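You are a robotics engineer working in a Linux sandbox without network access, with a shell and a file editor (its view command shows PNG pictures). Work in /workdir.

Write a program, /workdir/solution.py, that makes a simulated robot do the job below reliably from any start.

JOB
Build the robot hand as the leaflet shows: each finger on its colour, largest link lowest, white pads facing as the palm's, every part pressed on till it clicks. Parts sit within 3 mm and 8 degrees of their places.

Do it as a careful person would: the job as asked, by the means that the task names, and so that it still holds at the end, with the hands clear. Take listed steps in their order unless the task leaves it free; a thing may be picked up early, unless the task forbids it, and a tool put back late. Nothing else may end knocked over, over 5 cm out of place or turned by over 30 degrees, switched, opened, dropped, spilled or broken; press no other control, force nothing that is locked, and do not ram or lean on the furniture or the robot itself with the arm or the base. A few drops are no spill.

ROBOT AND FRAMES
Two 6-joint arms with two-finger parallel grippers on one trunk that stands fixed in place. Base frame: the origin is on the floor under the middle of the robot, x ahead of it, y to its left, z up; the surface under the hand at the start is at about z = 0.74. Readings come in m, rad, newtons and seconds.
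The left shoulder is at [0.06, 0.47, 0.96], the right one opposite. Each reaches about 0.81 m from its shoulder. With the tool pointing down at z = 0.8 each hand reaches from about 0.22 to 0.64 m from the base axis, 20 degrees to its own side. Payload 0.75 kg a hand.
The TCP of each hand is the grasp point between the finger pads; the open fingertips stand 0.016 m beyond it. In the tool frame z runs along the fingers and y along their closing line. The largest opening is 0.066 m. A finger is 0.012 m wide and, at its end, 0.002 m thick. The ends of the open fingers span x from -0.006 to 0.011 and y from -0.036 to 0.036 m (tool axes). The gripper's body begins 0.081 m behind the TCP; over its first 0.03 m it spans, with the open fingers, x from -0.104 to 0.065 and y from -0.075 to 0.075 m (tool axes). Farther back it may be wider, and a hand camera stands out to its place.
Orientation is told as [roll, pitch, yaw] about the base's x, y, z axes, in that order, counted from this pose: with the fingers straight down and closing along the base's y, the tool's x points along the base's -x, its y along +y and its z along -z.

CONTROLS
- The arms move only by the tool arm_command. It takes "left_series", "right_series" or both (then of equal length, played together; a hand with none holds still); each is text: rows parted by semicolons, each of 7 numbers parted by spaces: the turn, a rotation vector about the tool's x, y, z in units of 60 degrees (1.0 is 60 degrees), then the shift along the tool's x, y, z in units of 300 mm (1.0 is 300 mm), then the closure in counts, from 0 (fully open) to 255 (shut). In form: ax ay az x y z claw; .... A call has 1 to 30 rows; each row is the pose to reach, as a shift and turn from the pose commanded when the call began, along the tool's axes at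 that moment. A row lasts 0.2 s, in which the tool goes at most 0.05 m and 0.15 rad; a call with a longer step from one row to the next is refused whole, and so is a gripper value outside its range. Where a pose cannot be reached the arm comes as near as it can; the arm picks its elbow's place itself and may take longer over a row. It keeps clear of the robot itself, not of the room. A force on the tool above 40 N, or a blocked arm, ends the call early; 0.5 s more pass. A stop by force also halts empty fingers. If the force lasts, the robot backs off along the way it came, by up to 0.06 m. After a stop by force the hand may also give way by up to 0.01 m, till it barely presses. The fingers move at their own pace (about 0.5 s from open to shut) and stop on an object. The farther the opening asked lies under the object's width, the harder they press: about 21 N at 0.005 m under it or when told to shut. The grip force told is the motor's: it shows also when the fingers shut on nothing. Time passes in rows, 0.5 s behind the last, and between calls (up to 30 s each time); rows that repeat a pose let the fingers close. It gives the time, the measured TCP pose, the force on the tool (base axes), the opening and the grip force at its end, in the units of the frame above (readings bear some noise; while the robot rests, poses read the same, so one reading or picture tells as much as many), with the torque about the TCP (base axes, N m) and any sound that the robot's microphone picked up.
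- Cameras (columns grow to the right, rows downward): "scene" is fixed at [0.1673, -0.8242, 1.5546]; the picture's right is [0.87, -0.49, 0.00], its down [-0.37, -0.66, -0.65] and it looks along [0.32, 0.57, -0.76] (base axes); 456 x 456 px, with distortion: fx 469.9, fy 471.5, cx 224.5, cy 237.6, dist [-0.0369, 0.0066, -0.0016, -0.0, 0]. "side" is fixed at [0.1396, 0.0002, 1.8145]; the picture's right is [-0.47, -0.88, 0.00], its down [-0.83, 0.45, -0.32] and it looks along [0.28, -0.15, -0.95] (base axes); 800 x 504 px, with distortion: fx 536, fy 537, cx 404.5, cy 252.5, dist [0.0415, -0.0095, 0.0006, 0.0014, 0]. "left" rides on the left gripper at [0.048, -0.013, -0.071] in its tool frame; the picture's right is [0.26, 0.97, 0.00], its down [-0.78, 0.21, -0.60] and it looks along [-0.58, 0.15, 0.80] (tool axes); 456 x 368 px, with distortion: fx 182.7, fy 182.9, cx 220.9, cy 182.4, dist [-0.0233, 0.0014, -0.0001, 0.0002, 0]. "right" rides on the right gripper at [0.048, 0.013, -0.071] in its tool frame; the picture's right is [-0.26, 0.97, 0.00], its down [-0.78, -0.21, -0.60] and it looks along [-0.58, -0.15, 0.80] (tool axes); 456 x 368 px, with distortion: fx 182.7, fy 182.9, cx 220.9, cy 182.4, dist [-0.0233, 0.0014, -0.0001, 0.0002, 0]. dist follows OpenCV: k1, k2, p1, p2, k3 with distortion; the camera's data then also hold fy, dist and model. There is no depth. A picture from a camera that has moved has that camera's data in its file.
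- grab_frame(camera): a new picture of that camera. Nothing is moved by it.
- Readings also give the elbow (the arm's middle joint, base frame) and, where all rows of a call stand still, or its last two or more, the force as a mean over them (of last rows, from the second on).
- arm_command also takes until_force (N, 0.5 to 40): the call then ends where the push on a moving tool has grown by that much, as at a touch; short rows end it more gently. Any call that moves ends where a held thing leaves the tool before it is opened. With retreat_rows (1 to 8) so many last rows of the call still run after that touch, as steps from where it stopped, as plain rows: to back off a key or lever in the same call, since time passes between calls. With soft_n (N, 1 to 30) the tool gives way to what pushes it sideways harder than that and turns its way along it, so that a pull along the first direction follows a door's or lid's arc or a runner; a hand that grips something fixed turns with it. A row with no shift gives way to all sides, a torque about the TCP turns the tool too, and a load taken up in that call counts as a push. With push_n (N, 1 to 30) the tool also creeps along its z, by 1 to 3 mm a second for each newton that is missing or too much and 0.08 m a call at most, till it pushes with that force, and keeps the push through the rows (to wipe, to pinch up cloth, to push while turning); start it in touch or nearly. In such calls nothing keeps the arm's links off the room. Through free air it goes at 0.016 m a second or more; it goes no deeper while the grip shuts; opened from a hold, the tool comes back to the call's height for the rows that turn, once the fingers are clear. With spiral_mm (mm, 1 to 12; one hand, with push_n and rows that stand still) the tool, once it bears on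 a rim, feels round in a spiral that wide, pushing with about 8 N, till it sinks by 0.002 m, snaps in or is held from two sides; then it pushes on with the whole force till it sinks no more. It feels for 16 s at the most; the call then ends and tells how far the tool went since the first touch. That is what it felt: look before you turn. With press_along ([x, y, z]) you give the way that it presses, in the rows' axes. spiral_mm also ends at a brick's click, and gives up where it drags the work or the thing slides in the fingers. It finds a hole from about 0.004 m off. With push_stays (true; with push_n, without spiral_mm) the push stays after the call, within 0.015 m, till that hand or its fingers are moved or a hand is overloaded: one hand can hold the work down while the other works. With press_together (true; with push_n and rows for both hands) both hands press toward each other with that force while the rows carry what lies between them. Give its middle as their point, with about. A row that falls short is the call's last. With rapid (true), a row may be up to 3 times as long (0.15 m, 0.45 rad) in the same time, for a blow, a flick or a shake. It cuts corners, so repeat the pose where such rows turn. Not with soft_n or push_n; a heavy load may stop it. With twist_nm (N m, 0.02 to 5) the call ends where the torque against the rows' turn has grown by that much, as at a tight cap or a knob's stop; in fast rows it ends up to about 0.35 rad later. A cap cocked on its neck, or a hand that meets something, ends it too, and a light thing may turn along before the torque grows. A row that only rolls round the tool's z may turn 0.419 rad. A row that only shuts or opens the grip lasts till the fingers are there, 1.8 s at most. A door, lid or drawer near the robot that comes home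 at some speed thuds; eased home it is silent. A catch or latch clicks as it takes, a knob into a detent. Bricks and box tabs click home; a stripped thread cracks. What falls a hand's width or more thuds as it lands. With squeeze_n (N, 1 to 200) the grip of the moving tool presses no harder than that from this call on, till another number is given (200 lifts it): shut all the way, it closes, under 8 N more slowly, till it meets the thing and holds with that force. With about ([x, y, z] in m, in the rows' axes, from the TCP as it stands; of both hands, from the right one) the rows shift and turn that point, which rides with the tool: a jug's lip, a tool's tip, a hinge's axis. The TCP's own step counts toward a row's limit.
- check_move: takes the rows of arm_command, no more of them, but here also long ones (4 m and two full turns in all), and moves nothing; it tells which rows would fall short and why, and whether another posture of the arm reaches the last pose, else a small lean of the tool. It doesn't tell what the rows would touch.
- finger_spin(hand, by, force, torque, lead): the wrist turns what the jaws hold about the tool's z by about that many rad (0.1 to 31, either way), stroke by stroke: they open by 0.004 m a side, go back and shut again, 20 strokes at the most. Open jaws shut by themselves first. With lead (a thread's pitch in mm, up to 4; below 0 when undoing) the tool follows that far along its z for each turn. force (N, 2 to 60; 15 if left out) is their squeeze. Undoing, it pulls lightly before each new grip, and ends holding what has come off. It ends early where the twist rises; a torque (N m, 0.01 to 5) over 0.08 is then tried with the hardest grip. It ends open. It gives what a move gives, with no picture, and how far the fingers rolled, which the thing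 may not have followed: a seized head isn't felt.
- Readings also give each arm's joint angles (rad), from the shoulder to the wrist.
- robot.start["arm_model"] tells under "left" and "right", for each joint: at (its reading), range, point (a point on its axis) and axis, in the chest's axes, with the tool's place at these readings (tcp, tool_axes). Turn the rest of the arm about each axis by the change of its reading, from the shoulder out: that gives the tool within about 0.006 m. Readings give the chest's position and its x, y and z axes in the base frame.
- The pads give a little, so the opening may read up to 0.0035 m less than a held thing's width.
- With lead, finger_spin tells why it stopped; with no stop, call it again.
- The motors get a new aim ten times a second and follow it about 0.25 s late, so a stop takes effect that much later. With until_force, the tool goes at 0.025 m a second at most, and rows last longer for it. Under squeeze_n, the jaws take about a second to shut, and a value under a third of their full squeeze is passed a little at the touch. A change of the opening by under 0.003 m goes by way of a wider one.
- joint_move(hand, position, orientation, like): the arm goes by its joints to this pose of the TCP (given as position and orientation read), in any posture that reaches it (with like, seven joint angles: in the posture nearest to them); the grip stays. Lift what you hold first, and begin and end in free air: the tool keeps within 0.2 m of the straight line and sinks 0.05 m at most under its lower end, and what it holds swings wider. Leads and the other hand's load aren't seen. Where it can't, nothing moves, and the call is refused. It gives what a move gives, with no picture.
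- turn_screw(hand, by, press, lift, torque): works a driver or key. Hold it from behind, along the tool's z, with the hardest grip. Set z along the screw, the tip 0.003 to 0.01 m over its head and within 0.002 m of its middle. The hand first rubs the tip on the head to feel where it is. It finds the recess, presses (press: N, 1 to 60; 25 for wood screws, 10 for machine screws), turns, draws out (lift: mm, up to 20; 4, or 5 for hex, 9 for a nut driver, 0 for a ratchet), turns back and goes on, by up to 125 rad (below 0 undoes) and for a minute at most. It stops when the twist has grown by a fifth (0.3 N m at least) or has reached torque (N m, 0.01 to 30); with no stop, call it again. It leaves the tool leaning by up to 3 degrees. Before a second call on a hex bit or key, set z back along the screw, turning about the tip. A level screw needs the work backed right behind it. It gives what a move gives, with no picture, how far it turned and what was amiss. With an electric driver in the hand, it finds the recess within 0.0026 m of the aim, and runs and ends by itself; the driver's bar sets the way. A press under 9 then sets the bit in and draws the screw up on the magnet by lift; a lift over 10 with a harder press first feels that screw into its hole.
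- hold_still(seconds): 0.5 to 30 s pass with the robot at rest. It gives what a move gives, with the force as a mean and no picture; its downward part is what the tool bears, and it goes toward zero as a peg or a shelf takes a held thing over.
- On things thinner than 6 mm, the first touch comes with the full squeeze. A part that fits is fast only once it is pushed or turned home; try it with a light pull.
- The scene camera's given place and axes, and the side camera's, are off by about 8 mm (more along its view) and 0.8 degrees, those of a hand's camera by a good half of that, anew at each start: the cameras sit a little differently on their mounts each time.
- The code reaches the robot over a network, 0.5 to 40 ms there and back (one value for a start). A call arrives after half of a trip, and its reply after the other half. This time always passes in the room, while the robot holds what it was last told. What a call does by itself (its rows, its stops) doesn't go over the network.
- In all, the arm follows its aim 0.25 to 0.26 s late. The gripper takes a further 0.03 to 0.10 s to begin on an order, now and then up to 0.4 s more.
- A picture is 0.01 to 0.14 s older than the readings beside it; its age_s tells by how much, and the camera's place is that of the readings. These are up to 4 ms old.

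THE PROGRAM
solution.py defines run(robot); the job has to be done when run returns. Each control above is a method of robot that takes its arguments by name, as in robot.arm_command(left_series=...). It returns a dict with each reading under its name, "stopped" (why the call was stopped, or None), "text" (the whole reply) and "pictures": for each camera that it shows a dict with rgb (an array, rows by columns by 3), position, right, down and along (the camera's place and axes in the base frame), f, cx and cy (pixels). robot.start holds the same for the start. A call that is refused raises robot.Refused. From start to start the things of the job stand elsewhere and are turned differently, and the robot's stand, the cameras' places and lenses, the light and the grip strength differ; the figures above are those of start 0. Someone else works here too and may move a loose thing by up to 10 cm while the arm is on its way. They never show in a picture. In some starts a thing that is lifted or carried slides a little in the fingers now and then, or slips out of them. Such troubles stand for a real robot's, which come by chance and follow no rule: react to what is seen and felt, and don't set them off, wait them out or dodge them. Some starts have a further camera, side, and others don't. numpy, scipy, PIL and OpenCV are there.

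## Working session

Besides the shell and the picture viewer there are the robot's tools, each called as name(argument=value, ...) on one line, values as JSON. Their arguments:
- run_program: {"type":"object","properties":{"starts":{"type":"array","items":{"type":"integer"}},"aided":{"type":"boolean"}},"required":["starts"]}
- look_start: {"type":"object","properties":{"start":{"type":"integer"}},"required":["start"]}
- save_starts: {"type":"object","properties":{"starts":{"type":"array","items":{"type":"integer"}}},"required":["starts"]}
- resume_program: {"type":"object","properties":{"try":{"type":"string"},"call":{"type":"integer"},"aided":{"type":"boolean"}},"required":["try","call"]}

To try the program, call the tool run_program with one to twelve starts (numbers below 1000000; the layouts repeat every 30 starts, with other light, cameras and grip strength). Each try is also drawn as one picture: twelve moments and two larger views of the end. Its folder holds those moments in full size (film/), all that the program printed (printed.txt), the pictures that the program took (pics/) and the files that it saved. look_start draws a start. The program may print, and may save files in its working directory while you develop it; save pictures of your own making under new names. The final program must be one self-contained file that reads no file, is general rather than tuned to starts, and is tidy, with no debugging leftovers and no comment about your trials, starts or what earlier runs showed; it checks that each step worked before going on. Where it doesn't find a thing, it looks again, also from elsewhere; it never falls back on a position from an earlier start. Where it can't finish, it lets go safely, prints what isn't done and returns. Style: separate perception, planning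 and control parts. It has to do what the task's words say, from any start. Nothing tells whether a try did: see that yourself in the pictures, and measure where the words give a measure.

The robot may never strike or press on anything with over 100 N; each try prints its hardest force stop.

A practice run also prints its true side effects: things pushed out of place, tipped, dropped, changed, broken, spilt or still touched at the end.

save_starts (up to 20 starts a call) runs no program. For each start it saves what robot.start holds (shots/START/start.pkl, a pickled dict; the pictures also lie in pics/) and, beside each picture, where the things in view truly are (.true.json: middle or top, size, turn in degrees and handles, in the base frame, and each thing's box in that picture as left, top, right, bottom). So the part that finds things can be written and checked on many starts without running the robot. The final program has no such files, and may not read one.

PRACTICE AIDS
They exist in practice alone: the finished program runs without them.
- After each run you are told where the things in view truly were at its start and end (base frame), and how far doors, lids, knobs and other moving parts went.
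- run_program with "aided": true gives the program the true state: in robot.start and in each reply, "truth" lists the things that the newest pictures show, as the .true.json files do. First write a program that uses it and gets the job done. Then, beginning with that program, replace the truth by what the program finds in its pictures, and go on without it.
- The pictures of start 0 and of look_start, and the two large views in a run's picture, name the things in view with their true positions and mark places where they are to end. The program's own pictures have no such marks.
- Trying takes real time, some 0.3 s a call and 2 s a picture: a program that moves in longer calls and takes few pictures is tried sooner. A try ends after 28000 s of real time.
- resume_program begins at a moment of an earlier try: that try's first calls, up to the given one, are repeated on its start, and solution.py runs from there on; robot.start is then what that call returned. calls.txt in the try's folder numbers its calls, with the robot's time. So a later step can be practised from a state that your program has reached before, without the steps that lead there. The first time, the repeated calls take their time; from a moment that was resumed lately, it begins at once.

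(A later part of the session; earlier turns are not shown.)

```bash
cd /workdir && cat src/60_job.py
```

```text
# ======================================================================================================================
# The job
# ======================================================================================================================

PARKED = {side: backward(side, frame((0.33, y, 1.06), DOWN)) for side, y in zip(SIDES, (0.5, -0.5))}
STEPS_PER_LAYER, PROBES, SEARCHES, SHIFTS_PER_PART = 48, 5, 3, 4
RIM = PEG - 0.0005      # how high over its seat a part bears on the top of the peg
SURE_VOTES = 16
STRAIGHT, TOLERANCE = 0.0018, 0.003     # how far beside its place a fingertip is left, and how far it may be


class Impasse(Exception):
    """The job cannot be finished."""


class Job:
    def __init__(self, robot):
        self.arms = {side: Arm(robot, side) for side in SIDES}
        self.bench = None
        self.sightings = []
        self.setbacks = collections.Counter()
        self.jostled = False    # whether a finger may lean for having been pushed in vain

    # ---- Getting about -----------------------------------------------------------------------------------------------

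    def obstacles(self):
        return Obstacles(self.bench.bodies() if self.bench else [(unseen_shape(), np.eye(4))])

    def travel(self, arm, posture):
        load, arm.bias = (arm.part.shape, arm.held) if arm.part else None, arm.bias / 3
        arm.follow(route(arm.side, arm.joints, posture, max(arm.gap, arm.opening), self.obstacles(), load))

    def is_parked(self, arm):
        return np.abs(arm.joints - PARKED[arm.side]).max() < 0.2

    def park(self, arm):
        if not self.is_parked(arm):
            self.travel(arm, PARKED[arm.side])

    def go(self, arm, posture):
        """Takes the arm to a posture, with the other arm out of its way."""
        for other in self.arms.values():
            if other is not arm:
                self.park(other)
        self.travel(arm, posture)

    # ---- Looking -----------------------------------------------------------------------------------------------------

    def look_at(self, target, distances, slope=25 * DEGREE, bearing=None):
        """Brings a camera to see the target, at about this slope from the upright. Gives the arm, or None."""
        options = []
        for arm in self.arms.values():
            postures, eyes = viewpoints(arm.side, target, distances)
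            sights = unit(eyes - target)
            costs = (strain(postures) + 0.3 * np.abs(postures - arm.joints).max(1) + 0.3 * self.is_parked(arm)
                     + 2 * np.abs(np.arccos(sights[:, 2]) - slope) + 3 * length(eyes - target))
            if bearing is not None:
                costs -= 4 * np.abs(sights @ bearing)
            options += zip(costs, itertools.repeat(arm), postures, eyes)
        obstacles = self.obstacles()
        screens = [body for body in self.bench.bodies() if length(body[1][:3, 3] - target) > 0.04] if self.bench else []
        screens.append((trunk_shape(), np.eye(4)))
        for _, arm, posture, eye in sorted(options, key=lambda option: option[0])[:250]:
            hidden = cast(screens, eye, unit(target - eye)[None])[0][0] < length(target - eye) - 0.02
            if not hidden and obstacles.room(arm.side, posture, OPEN_GAP) > 0.025:
                arm.opening = OPEN_GAP
                self.go(arm, posture)
                return arm
        return None

    def observe(self, arm):
        view = arm.view()
        return view, self.bench.observe(view, arm.bodies)

    def shoot_palm(self, arm, shots):
        """Takes a picture for the survey. Gives the palm's pose if it shows the palm."""
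        picture = arm.picture()
        if arm.mount_share < 0.97:
            mount, share = find_eye(picture, arm.side, arm.gap)
            if share > arm.mount_share:
                arm.eye, arm.mount, arm.mount_share = mount, mount, share
        view = View(picture, arm.tool @ arm.eye)
        palm = find_palm(view, arm.jaws)
        shots.append((arm, arm.reading, view, palm is not None))
        if palm is not None:
            self.sightings.append(Sighting(arm.side, arm.reading, inverse(view.camera) @ palm, palm_shape().centre))
        return palm

    def circle_palm(self):
        """Finds the palm, and looks at it from many sides with both hands. Gives the shots."""
        shots = []
        for y, x in itertools.product((-0.05, 0.15, -0.25, 0.35, -0.45), (0.42, 0.32)):
            arm = self.look_at(np.array([x, y, TABLE + 0.06]), (0.3, 0.38))
            palm = self.shoot_palm(arm, shots) if arm else None
            if palm is not None:
                break
        else:
            raise Impasse("the palm is not to be seen")
        obstacles = self.obstacles()
        for arm in sorted(self.arms.values(), key=self.is_parked):
            postures, _ = viewpoints(arm.side, apply(palm, palm_shape().centre), (0.24, 0.32))
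            postures = postures[[obstacles.room(arm.side, posture, OPEN_GAP) > 0.025 for posture in postures]]
            for posture in spread_out(postures, 8):
                self.go(arm, posture)
                self.shoot_palm(arm, shots)
        return shots

    def survey(self):
        """Finds the cameras' mounts, the palm, the joints' zero errors, the leaflet and the parts. Gives the bench."""
        def posed(arm, reading, view, _):
            tool = forward(arm.side, reading + arm.errors)
            view.camera = tool @ arm.eye
            return view, [(jaws_shape(round(OPEN_GAP * 1000)), tool)]

        for arm in self.arms.values():
            arm.synchronise()
        shots = self.circle_palm()
        palm, middle = self.calibrate(), palm_shape().centre
        for arm, reading, *rest in [shot for shot in shots if not shot[3]]:
            view, hand = posed(arm, reading, *rest)
            motion, share = find_assembly(view, [(palm_shape(), palm)], hand, apply(palm, middle), 0.012)
            if share > 0.6 and view.inside(view.project(apply(palm, middle))):
                self.sightings.append(Sighting(arm.side, reading, inverse(view.camera) @ motion @ palm, middle))
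        palm = self.calibrate()
        for aside in (-0.25, 0.25, 0, None):
            views = [posed(*shot) for shot in shots]
            masks = [(view, view.open_mask(hand + [(palm_shape(), palm)])) for view, hand in views]
            leaflet = find_leaflet(masks, palm)
            if leaflet is not None or aside is None:
                break
            arm = self.look_at(palm[:3, 3] + (0.2, aside, 0), (0.34, 0.42), 45 * DEGREE)
            if arm:
                self.shoot_palm(arm, shots)
        self.bench = Bench(palm, leaflet)
        for view, hand in views:
            self.bench.observe(view, hand)
        self.search(lambda: not self.bench.lacking(), palm[:3, 3])
        note_bench(self, "survey")
        return self.bench

    def calibrate(self):
        errors, eyes, palm = calibrate(self.sightings, {side: arm.mount for side, arm in self.arms.items()})
        for side, arm in self.arms.items():
            arm.errors, arm.eye = errors[side], eyes[side]
        if self.bench:
            self.bench.move_palm(palm)
        note_calibration(self, palm)
        return palm

    def search(self, found, near):
        """Looks at the places on the table that have not been sighted, the nearest first, till found() holds."""
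        bench = self.bench
        while not found() and not bench.sighted.all():
            cell = np.where(bench.sighted, np.inf, length(bench.cells - near)).argmin()
            bench.sighted[cell], place = True, bench.cells[cell]
            covered = min(shape.clearance(apply(inverse(pose), [place]))[0] for shape, pose in bench.fixtures) < 0.01
            arm = None if covered else self.look_at(place, (0.26, 0.34))
            if arm:
                self.observe(arm)

    def study(self, part):
        """Looks at a part slantwise from two sides, to tell for sure what it is and how it rests."""
        looks, bearing = [], part.pose[:3, 1 if part.upright else 2]
        for _ in range(2):
            arm = self.look_at(part.centre, (0.15, 0.19, 0.25), 45 * DEGREE, bearing)
            if arm is None:
                break
            view, mask = self.observe(arm)
            if part not in self.bench.loose:
                return
            looks.append((view, mask, [arm.jaws] + self.bench.bodies(but=part)))
            bearing = unit(np.cross(Z, view.eye - part.centre))
        if looks:
            identify(looks, part)
        part.doubtful, part.studied = False, True
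        note("studied", str(part), 1000 * part.centre, part.upright, part.votes)

    def look_in_hand(self, arm, view, others):
        """Finds how the part sits in the jaws now."""
        pose, share = find_in_hand(view, *arm.bodies, others, not arm.grasp.square)
        note_in_hand(arm, pose, share)
        if share > 0.4:
            arm.held = inverse(arm.tool) @ pose
        arm.grasp = grasp_in_hand(arm.grasp, arm.part.kind, arm.held)

    def look_at_seat(self, arm, seat):
        """Finds how the part sits in the jaws, and where its seat is: by all that is built, then by its support."""
        bench, view = self.bench, arm.view()
        offset, share = find_assembly(view, bench.assembly, arm.bodies, seat[:3, 3])
        note("assembly", share, 1000 * (offset @ seat - seat)[:3, 3], np.degrees(turn_of(offset[:3, :3])))
        if share > 0.7:
            point = apply(inverse(bench.palm), seat[:3, 3])
            self.sightings.append(Sighting(arm.side, arm.reading, inverse(view.camera) @ offset @ bench.palm, point))
        bodies = moved(bench.assembly, offset)
        self.look_in_hand(arm, view, bodies)
        below = [i for i, part in enumerate(bench.seated, 1) if length((part.pose - seat)[:2, 3]) < 0.02]
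        if below:
            lean, share = best_fit(view, [bodies.pop(below[-1])], arm.bodies + bodies, shifts(0.005), 0.6,
                                   shift=(0.003, 0.003, 0.0003), turn=(0.025, 0.025, 0.015), reach=6, pivot=seat[:3, 3])
            note("support", share, 1000 * (lean @ offset @ seat - offset @ seat)[:3, 3])
            offset = lean @ offset if share > 0.6 else offset
        return frame(apply(offset, seat[:3, 3]), turned(Z * turn_of(offset[:3, :3])[2]) @ seat[:3, :3])

    def inspect(self):
        """Looks at the hand slantwise from several sides. Gives, by colour, how far each finger's top is off."""
        bench, looks = self.bench, []
        fingers = {colour: [part.body for part in bench.finger(colour)] for colour in COLOURS if bench.finger(colour)}
        for bearing in (X + 1.3 * Y, X, X - 1.6 * Y):
            arm = self.look_at(apply(bench.palm, (0.025, 0, 0.15)), (0.2, 0.25, 0.3), 55 * DEGREE, unit(bearing))
            if arm:
                looks.append(list(find_leans(arm.view(), bench.assembly[0], list(fingers.values()), arm.bodies)))
        if len(looks) < 2:
            raise Mishap("the hand cannot be looked at from two sides")
        note_leans(fingers, looks)
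        return {colour: joint_shift(its_looks) for colour, its_looks in zip(fingers, zip(*looks))}

    # ---- Handling a part ---------------------------------------------------------------------------------------------

    def plan(self, part, colour, later=None, held=None, keep=None, firmness=0):
        """The part's next step, or None. The grasp to keep is favoured; the others cost more by the firmness."""
        def surcharge(grasp):
            change = -0.6 if grasp is keep else firmness
            return self.setbacks[grasp.way] + 0.2 * self.is_parked(self.arms[grasp.side]) + change

        return plan(self.bench, part, seat_of(self.bench.palm, colour, part.kind), surcharge, held, later)

    def approach(self, part, colour, step, later):
        """Hovers over the part and plans anew from what the camera shows, till the plan holds. Gives it, or None."""
        name = str(part)
        for changes in range(5):
            arm = self.arms[step.grasp.side]
            posture = backward(arm.side, hovering(step.source @ step.grasp.tool))
            arm.opening = OPEN_GAP if self.obstacles().room(arm.side, posture, OPEN_GAP) > 0.008 else step.grasp.gap
            self.go(arm, posture)
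            part.weight *= 0.3
            view, mask = self.observe(arm)
            if part not in self.bench.loose or str(part) != name:
                return None
            share = examine(view, mask, part, [arm.jaws] + self.bench.bodies(but=part))
            unsure = part.upright and part.kind is not FINGERTIP and part.votes[1:].max() > -SURE_VOTES
            if part.doubtful or not part.studied and (unsure or share < 0.5):
                note("doubt", name, part.doubtful, unsure, share)
                self.study(part)
                return None
            if share < 0.3:
                self.setbacks[step.grasp.way] += 1
            else:
                part.weight = max(part.weight, 20 * share)
            step = self.plan(part, colour, later, keep=step.grasp, firmness=changes ** 2)
            if step is None:
                return None
            off = inverse(arm.tool) @ hovering(step.source @ step.grasp.tool)
            near = step.grasp.side == arm.side and length(off[:3, 3]) < 0.025 and length(turn_of(off[:3, :3])) < 0.3
            if share >= 0.3 and near:
                return step
        self.setbacks[step.grasp.way] += 1
        return None

    def pick(self, arm, part, step):
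        grip = step.source @ step.grasp.tool
        note_step(self, part, step)
        top = apply(part.pose, part.shape.corners)[:, 2].max() - apply(grip, PINCH)[2]
        arm.opening = step.grasp.gap
        arm.come_down(raised(grip, max(top - 0.006, 0.015)), 0.0025)
        arm.move(grip, GENTLE, free=False)
        note_state(arm, "grip", grip, PINCH)
        if arm.miss(grip)[2] > 0.006:
            raise Mishap("the jaws came down on something")
        arm.set_jaws(0)
        if not step.grasp.width - 0.0035 < arm.gap < step.grasp.span + 0.002:
            raise Mishap("the jaws did not meet the part's width")
        self.bench.loose.remove(part)
        arm.part, arm.grasp, arm.held = part, step.grasp, inverse(arm.tool) @ step.source
        arm.held[1, 3] = inverse(step.grasp.tool)[1, 3]
        arm.move(raised(grip, HOVER))

    def let_go(self, arm, height):
        arm.relax()
        arm.part = None
        arm.set_jaws(arm.grasp.gap)
        arm.move(raised(arm.tool, height))

    def put_down(self, arm, spot):
        part, goal = arm.part, spot @ inverse(arm.held)
        self.bench.shunned.append(spot[:3, 3])
        arm.move(raised(goal, 0.01))
        arm.move(raised(goal, -0.002), GENTLE, free=False)
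        note_state(arm, "down", goal, arm.held[:3, 3])
        if arm.miss(goal)[2] > 0.008:
            raise Mishap("the part does not come down on the table")
        self.bench.shunned.pop()
        part.pose = resting(part.kind, spot[:3, :3], apply(arm.tool @ arm.held, part.shape.centre))
        part.doubtful, part.studied = not part.upright, False
        self.bench.loose.append(part)
        self.let_go(arm, HOVER)

    def seat(self, arm, seat, seen):
        """Feels for the peg round the place where the seat was seen, till the part clicks on. Whether it did."""
        part, grasp, tried, rim = arm.part, arm.grasp, [], None
        for _ in range(PROBES):
            goal, foot = seen @ inverse(arm.held), arm.held[:3, 3]
            if rim is not None:
                ray = unit(arm.tool[:3, :3] @ (arm.eye[:3, 3] - foot))
                rise = np.clip(apply(rim, foot)[2] - seen[2, 3] - RIM, -0.004, 0.004)
                aim = next_aim(seen[:3, 3] + rise * ray / max(ray[2], 0.7), [apply(tool, foot) for tool in tried])
                goal = frame(aim - seen[:3, 3]) @ goal
                note("retry", 1000 * rise, 1000 * (aim - seen[:3, 3]))
            if arm.press_on(goal):
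                part.pose = seat
                self.bench.seated.append(part)
                self.let_go(arm, PEEP)
                return True
            rim = arm.tool
            tried.append(goal)
            arm.move(raised(goal, 0.022))
            seen = self.look_at_seat(arm, seat)
            if not arm.grasp.square or has_slid(grasp, arm.grasp):
                break
        arm.move(raised(arm.tool, PEEP))
        return False

    def deliver(self, arm, colour, step, later=None):
        """Brings the held part to the step's target; to another, if it has slid, won't click or the spot is taken."""
        part = arm.part
        for _ in range(6):
            if step is None:
                break
            goal = step.target @ inverse(arm.held)
            self.go(arm, backward(arm.side, raised(goal, PEEP) if step.final else hovering(goal)))
            if step.final:
                seen = self.look_at_seat(arm, step.target)
                if not has_slid(step.grasp, arm.grasp):
                    if self.seat(arm, step.target, seen):
                        return
                    self.bench.misses.update([arm.side, arm.grasp.way])
                    arm.grasp.square, self.jostled = False, True
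            else:
                view = arm.view()
                self.look_in_hand(arm, view, self.bench.bodies())
                self.bench.observe(view, arm.bodies)
                if not has_slid(step.grasp, arm.grasp) and self.obstacles().clearance(part.shape, step.target) > 0.015:
                    return self.put_down(arm, step.target)
            step = self.plan(part, colour, later, held=arm.grasp)
            note("replanned", step and (step.final, step.cost))
        raise Mishap("there is no place for the held part")

    def carry(self, part, colour, step, later=None):
        """Takes the part one step further."""
        step = self.approach(part, colour, step, later)
        if step:
            arm = self.arms[step.grasp.side]
            try:
                self.pick(arm, part, step)
            except Mishap:
                self.setbacks[step.grasp.way] += 1
                part.doubtful = True
                raise
            self.deliver(arm, colour, step, later)

    def straighten(self, colour, shift):
        """Takes a finger whose top is off by this much, brings it upright and presses it down."""
        bench, top = self.bench, self.bench.finger(colour)[-1]
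        finger = [part.body for part in bench.finger(colour)]
        rest = [body for body in bench.assembly if not any(body[1] is pose for _, pose in finger)]
        finger = moved(finger, leaning(finger, shift))
        others = Obstacles(rest + finger[:-1] + bench.bodies()[len(bench.assembly):])
        stances = Stances(square_grasps(top.kind), alike(top.kind, frame(shift) @ top.pose), others, PEEP)
        step = best_step(stances.charged(lambda grasp: self.setbacks[grasp.way]), stances)
        if step is None:
            return
        arm, grip = self.arms[step.grasp.side], step.source @ step.grasp.tool
        note_step(self, top, step)
        self.setbacks[step.grasp.way] += 0.5
        arm.grasp, arm.opening = step.grasp, step.grasp.gap
        self.go(arm, backward(arm.side, raised(grip, PEEP)))
        offset, share = find_assembly(arm.view(), rest + finger, arm.bodies, top.centre)
        note("assembly", share, 1000 * (apply(offset, top.centre) - top.centre), 1000 * shift)
        grip = frame(apply(offset, top.centre) - top.centre) @ grip
        arm.come_down(grip, 0.0012)
        across = grip[:3, 1]
        goal = frame(across * (across @ (grip - arm.tool)[:3, 3]) - shift) @ arm.tool
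        note_state(arm, "round", grip, PINCH)
        arm.set_jaws(0)
        if arm.gap > step.grasp.width - 0.0035:
            arm.press_at(goal)
        self.let_go(arm, PEEP)

    def recover(self):
        """After a mishap: frees the arms, and stands down the part that one may still hold."""
        for arm in self.arms.values():
            if arm.part and arm.gap < arm.grasp.width - 0.008:
                self.bench.lost_at[str(arm.part)], arm.part = arm.tool[:3, 3], None
            if arm.part is None and arm.opening == 0:
                arm.opening = min(arm.gap + 2 * JAW_SPARE, OPEN_GAP) if arm.gap > 0.015 else OPEN_GAP / 2
            if not self.is_parked(arm):
                arm.set_jaws(arm.opening)
                arm.lift(0.04)
                arm.synchronise()
        if self.bench:
            self.bench.tumbled = True
        for arm in self.arms.values():
            if arm.part:
                arm.grasp = dataclasses.replace(arm.grasp, square=False)
                colour = self.bench.fingers_for(arm.part)[0]
                self.deliver(arm, colour, self.plan(arm.part, colour, held=arm.grasp))

    def attempt(self, task, *arguments):
        """Does a task; after a mishap, brings the arms back into a state from which work can go on."""
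        for action in [functools.partial(task, *arguments)] + [self.recover] * 4:
            try:
                return action()
            except Mishap as mishap:
                note("MISHAP", mishap)
                last = mishap
        raise Impasse(last)

    def insist(self, task):
        """Attempts a task till it gives a result."""
        for _ in range(3):
            result = self.attempt(task)
            if result is not None:
                return result
        raise Impasse(f"the arms are hindered when they are to {task.__name__} the hand")

    # ---- The order of work -------------------------------------------------------------------------------------------

    def keep_track(self):
        """Looks for one part that has gone missing, or at one that is in doubt. Whether there was none."""
        for kind, colour in self.bench.lacking():
            if not self.setbacks[name_of(kind, colour)]:
                self.look_for(kind, colour)
                return False
        for part in self.bench.wanted():
            if part.doubtful:
                self.study(part)
                return False
        return True

    def make_room(self):
        """Moves away one part that the growing fingers would put out of reach. Whether there was none."""
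        bench = self.bench
        for part in sorted(bench.wanted(), key=lambda part: -part.weight):
            if length(part.centre - bench.palm[:3, 3]) > 0.3 or self.setbacks[part] >= SHIFTS_PER_PART:
                continue
            later, now = obstacles_at_turn_of(bench, part), Obstacles(bench.bodies(but=part))
            cost = taking_cost(part, later, square_grasps(part.kind))
            if cost > 2.5 and cost >= taking_cost(part, now, square_grasps(part.kind)) + 1:
                note("room", str(part), 1000 * part.centre, float(cost), float(part.weight))
                self.setbacks[part] += 1
                colour = bench.fingers_for(part)[0]
                step = self.plan(part, colour, later)
                if step:
                    self.carry(part, colour, step, later)
                    return False
                if not part.studied:
                    self.study(part)
                    return False
        return True

    def clear_round(self, part):
        """Moves away the nearest loose part that can be taken, if one is near. Whether one was."""
        bench = self.bench
        for other in sorted(bench.wanted(), key=lambda other: length(other.centre - part.centre)):
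            if other is not part and length(other.centre - part.centre) < 0.14:
                colour, later = bench.fingers_for(other)[0], Obstacles(bench.bodies(but=other))
                step = self.plan(other, colour, later)
                if step:
                    self.carry(other, colour, step, later)
                    return True
        return False

    def advance(self, kind):
        """Does the next thing for this layer."""
        bench = self.bench
        for colour in bench.open_seats(kind):
            steps = [(self.plan(part, colour), part) for part in bench.candidates(kind, colour)]
            steps = [(step, part) for step, part in steps if step]
            if steps:
                step, part = min(steps, key=lambda pair: pair[0].cost)
                return self.carry(part, colour, step)
            if not bench.candidates(kind, colour):
                return self.look_for(kind, colour)
        stuck = [part for part in bench.wanted() if part.kind is kind]
        for part in stuck:
            if not part.studied:
                return self.study(part)
        if not any(self.clear_round(part) for part in stuck):
            min(stuck, key=lambda part: part.weight).hopeless = True

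    def look_for(self, kind, colour):
        """Searches the table for a part that is missing; then has a closer look at all that might be it."""
        bench, name = self.bench, name_of(kind, colour)
        if self.setbacks[name] >= SEARCHES:
            raise Impasse(f"no {name} is to be found within reach")
        bench.sighted[:], bench.tumbled = False, True
        self.search(lambda: not bench.lacks(kind, colour), bench.lost_at.get(name, bench.palm[:3, 3]))
        self.setbacks[name] += bench.lacks(kind, colour)
        for part in sorted(bench.loose, key=lambda part: part.weight):
            alike_in_colour = part.colour == (WHITE if kind is FINGERTIP else colour)
            if alike_in_colour and part in bench.loose and bench.lacks(kind, colour):
                part.hopeless = False
                self.study(part)

    def build_layer(self, kind):
        for _ in range(STEPS_PER_LAYER):
            if self.bench.open_seats(kind) and self.attempt(self.keep_track) and self.attempt(self.make_room):
                self.attempt(self.advance, kind)
            if self.jostled and kind is not KNUCKLE:
                self.true_up()
        if self.bench.open_seats(kind):
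            raise Impasse(f"not every {kind.name} would go on")
        self.calibrate()
        note_bench(self, kind.name)

    def true_up(self):
        """Checks the hand, and straightens the fingers that lean. Gives the colours of those that are still off."""
        self.jostled = False
        for rounds_left in (4, 3, 2, 1, 0):
            leans = self.insist(self.inspect)
            off = [colour for colour in leans if length(leans[colour]) > (STRAIGHT if rounds_left else TOLERANCE)]
            if not off or not rounds_left:
                return off
            for colour in off:
                self.attempt(self.straighten, colour, leans[colour])

    def build(self):
        self.insist(self.survey)
        for kind in LAYERS:
            self.build_layer(kind)
        off = self.true_up()
        if off:
            raise Impasse(f"not every finger stands upright ({', '.join(COLOURS[colour] for colour in off)})")

    def finish(self):
        """Leaves the hands empty and clear of the work."""
        for arm in sorted(self.arms.values(), key=lambda arm: arm.part is None):
            if arm.part:
                with contextlib.suppress(Mishap):
                    arm.lower_to_touch()
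                with contextlib.suppress(Mishap):
                    self.let_go(arm, HOVER)
            for _ in range(2):
                with contextlib.suppress(Mishap, Impasse):
                    self.attempt(self.park, arm)

    def undone(self):
        """The parts that are not on the hand."""
        return [f"{COLOURS[colour]} {kind.name}" for kind in LAYERS
                for colour in (self.bench.open_seats(kind) if self.bench else COLOURS)]


def run(robot):
    job = Job(robot)
    try:
        job.build()
        print("The hand is built.")
    except Impasse as impasse:
        print(f"Not done: {impasse}. Parts that are not on the hand: {', '.join(job.undone()) or 'none'}.")
    job.finish()
```

```bash
cd /workdir && cat src/50_control.py
```

```text
# ======================================================================================================================
# Control
# ======================================================================================================================

# The joints are soft. Each sags under the hand's weight (rad per m of lever), and trails its command by its play.
STIFFNESS = np.array([50.0, 250.0, 170.0, 40.0, 120.0, 20.0])      # N m per rad
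SAG = np.array([0, 0.042, 0.029, 0.04, 0.02, 0])
PLAY = np.array([0.0025, 0.0025, 0.0036, 0.001, 0.0024, 0.002])
PLAY_BY_LEVER = np.array([0, 0.024, 0.015, 0.06, 0.04, 0])
FAST, SLOW, GENTLE = 0.046, 0.02, 0.006     # metres per row
PRESSES, FLATTEN = (7, 11, 15, 19, 23, 27), 14      # newtons
FUNNEL, DETENT = 0.009, 0.0055      # under these heights a part has entered on its peg, and has come to its catch


class Mishap(Exception):
    """A move was cut short, or did not get where it should."""


def torques(side, joints, point, force):
    """What a force on a point of the tool frame does to each joint."""
    elbow, wrist, tool, axes = arm_frames(side, joints)
    levers = apply(tool, point) - np.array([SHOULDERS[side]] * 2 + [elbow] + [wrist] * 3)
    return (axes * np.cross(levers, force)).sum(1)


class Arm:
    """One arm. Its postures and poses are the true ones: the readings with the joints' zero errors put right."""

    def __init__(self, robot, side):
        self.robot, self.side = robot, side
        self.errors, self.eye = np.zeros(6), nominal_eye(side)
        self.mount, self.mount_share = self.eye, 0.0
        self.bias, self.trend = np.zeros(6), np.zeros(6)
        self.opening, self.clicked = OPEN_GAP, False
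        self.part, self.grasp, self.held = None, None, None     # what it holds, how, and that pose in the tool frame
        self.take(robot.start)
        self.command = self.reading

    def read(self, pose):
        return backward(self.side, pose, UPPER_ARM + FOREARM - 1e-5)

    def call(self, control, **arguments):
        try:
            reply = control(**arguments)
        except self.robot.Refused as refusal:
            raise Mishap(refusal) from refusal
        self.take(reply)
        return reply

    def take(self, reply):
        self.gap, self.force = reply[f"{self.side}_finger_gap"], np.array(reply[f"{self.side}_ft_force"])
        rotation = Rotation.from_euler("xyz", reply[f"{self.side}_orientation"]).as_matrix() @ DOWN
        self.reading = self.read(frame(reply[f"{self.side}_position"], rotation))

    @property
    def joints(self):
        return self.reading + self.errors

    @property
    def tool(self):
        return forward(self.side, self.joints)

    @property
    def jaws(self):
        return jaws_shape(round(self.gap * 1000, 1)), self.tool

    @property
    def bodies(self):
        return [self.jaws] + ([(self.part.shape, self.tool @ self.held)] if self.part else [])

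    def picture(self):
        picture = self.robot.grab_frame(camera=self.side)["pictures"][self.side]
        note_picture(self, picture)
        return picture

    def view(self):
        picture = self.picture()
        return View(picture, self.tool @ self.eye)

    def synchronise(self):
        """Gives the arm an absolute command, a little over where it is, for the relative rows to start from."""
        higher = rise(self.side, self.reading, forward(self.side, self.reading)[2, 3] + 0.01)[-1]
        pose = forward(self.side, np.clip(higher, LOWEST - 0.03, HIGHEST + 0.03))
        orientation = Rotation.from_matrix(pose[:3, :3] @ DOWN).as_euler("xyz").tolist()
        self.call(self.robot.joint_move, hand=self.side, position=pose[:3, 3].tolist(), orientation=orientation,
                  like=np.insert(self.reading, 2, 0).tolist())
        self.command = self.read(pose)

    def send(self, commands, pace, rest=1):
        """Plays joint commands as rows of even length, at the present opening, and listens for a click."""
        commands = densified(np.vstack([self.command, commands]), 0.05)
        poses = np.array([forward(self.side, command) for command in commands])
        turns = [length(turn_of(b[:3, :3] @ a[:3, :3].T)) for a, b in zip(poses, poses[1:])]
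        steps = np.maximum(length(np.diff(poses[:, :3, 3], axis=0)) / pace, np.array(turns) / min(5 * pace, 0.135))
        along = np.concatenate([[0], np.cumsum(steps + 1e-9)])
        marks = np.append(np.linspace(0, along[-1], int(along[-1]) + 2)[1:], [along[-1]] * rest)
        rows = np.column_stack([np.interp(marks, along, joint) for joint in commands.T])
        claw = round(255 * (1 - self.opening / OPEN_GAP))
        for chunk in np.array_split(rows, (len(rows) + 29) // 30):
            shifts = [inverse(forward(self.side, self.command)) @ forward(self.side, row) for row in chunk]
            numbers = [(*turn_of(shift[:3, :3]) / (60 * DEGREE), *shift[:3, 3] / 0.3) for shift in shifts]
            series = ";".join(" ".join(f"{x:.6f}" for x in row) + f" {claw}" for row in numbers)
            reply = self.call(self.robot.arm_command, **{f"{self.side}_series": series})
            self.command = chunk[-1]
            note_move(self, len(chunk), reply)
            self.clicked |= "snap" in reply["text"] or "click" in reply["text"]
            if reply["stopped"] or "out of reach" in reply["text"]:
                self.command, self.trend = self.reading, np.zeros(6)
                raise Mishap(reply["stopped"] or "a pose is out of the arm's reach")

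    def command_for(self, joints):
        """The command under which the joints come to rest in this posture, if they keep their present trend."""
        levers = torques(self.side, joints, -Z * HAND / 2, -Z)
        return joints - self.errors + self.bias - SAG * levers + self.trend * (PLAY + PLAY_BY_LEVER * np.abs(levers))

    def follow(self, path, pace=FAST, free=True):
        """Goes through the postures, taking up each joint's play where it turns round.

        What a move through free air misses its end by is made up for in the next ones.
        """
        commands, last = [], self.joints
        for before, joints in zip([last, *path], path):
            moves = np.abs(joints - last) > 0.001
            self.trend, last = np.where(moves, np.sign(joints - last), self.trend), np.where(moves, joints, last)
            commands += [self.command_for(before), self.command_for(joints)]
        self.send(commands, pace)
        note_goal(self, path[-1], free)
        if free:
            self.bias = self.bias + 0.8 * np.clip(path[-1] - self.joints, -0.02, 0.02)

    def move(self, pose, pace=SLOW, free=True):
        self.follow(straight(self.side, self.tool, pose), pace, free)

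    def lift(self, height):
        self.follow(rise(self.side, self.joints, self.tool[2, 3] + height), SLOW, free=False)

    def miss(self, pose, point=PINCH):
        return apply(self.tool, point) - apply(pose, point)

    def come_down(self, pose, within, point=PINCH):
        """Comes down on the pose from above, again if this point of the tool frame ends farther beside it than that."""
        for _ in range(3):
            self.move(raised(pose, 0.011))
            self.move(pose, GENTLE)
            if length(self.miss(pose, point)[:2]) < within:
                return
        if length(self.miss(pose, point)) > 0.005:
            raise Mishap("the arm does not get to its pose")

    def press(self, force, sink=0.0):
        """Changes the command so that the tool, once it has sunk by so much, pushes straight down with this force."""
        lack = torques(self.side, self.joints, PINCH, self.force - force * Z) / STIFFNESS
        self.send([self.command + lack + self.read(raised(self.tool, -sink)) - self.joints], GENTLE, rest=2)

    def press_on(self, goal):
        """Lowers the held part over its peg and presses ever harder. Whether it clicked; it gives up on the rim."""
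        foot, self.clicked = self.held[:3, 3], False
        self.come_down(raised(goal, PEG + 0.005), 0.0012, foot)
        note_state(self, "above", goal, foot)
        self.move(raised(goal, 0.005), GENTLE, free=False)
        note_state(self, "on peg", goal, foot)
        lowest = self.miss(goal, foot)[2]
        for force in PRESSES:
            self.press(force, np.clip(lowest, 0, 0.003))
            note_state(self, f"press {force} {self.clicked}", goal, foot)
            miss = self.miss(goal, foot)
            if self.clicked:
                self.press(FLATTEN)
                note_state(self, "flatten", goal, foot)
                return True
            if length(miss[:2]) > 0.006 or miss[2] < -0.007:
                break
            if miss[2] < lowest - 0.001:
                lowest = miss[2]
            elif miss[2] > (DETENT if force > 16 else FUNNEL):
                break
        return False

    def press_at(self, pose):
        """With the jaws shut on something that yields: brings the tool to the pose and presses down there."""
        aim = pose
        for _ in range(3):
            self.move(aim, GENTLE, free=False)
            self.press(FLATTEN)
            note_state(self, "pressed", pose, PINCH)
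            beside = self.miss(pose) * (1, 1, 0)
            if length(beside) < 0.0008:
                return
            aim = frame(-0.7 * beside) @ aim

    def lower_to_touch(self):
        """Goes straight down till the tool, or what it holds, bears on something."""
        for _ in range(40):
            if self.force[2] > 8 or min(apply(pose, shape.corners)[:, 2].min() for shape, pose in self.bodies) < TABLE:
                return
            self.move(raised(self.tool, -0.006), GENTLE, free=False)

    def relax(self):
        """Takes off all push."""
        self.trend = np.zeros(6)
        self.send([self.command_for(self.joints)], SLOW)

    def set_jaws(self, opening):
        self.opening = min(opening, OPEN_GAP)
        self.send([self.command], SLOW)
```

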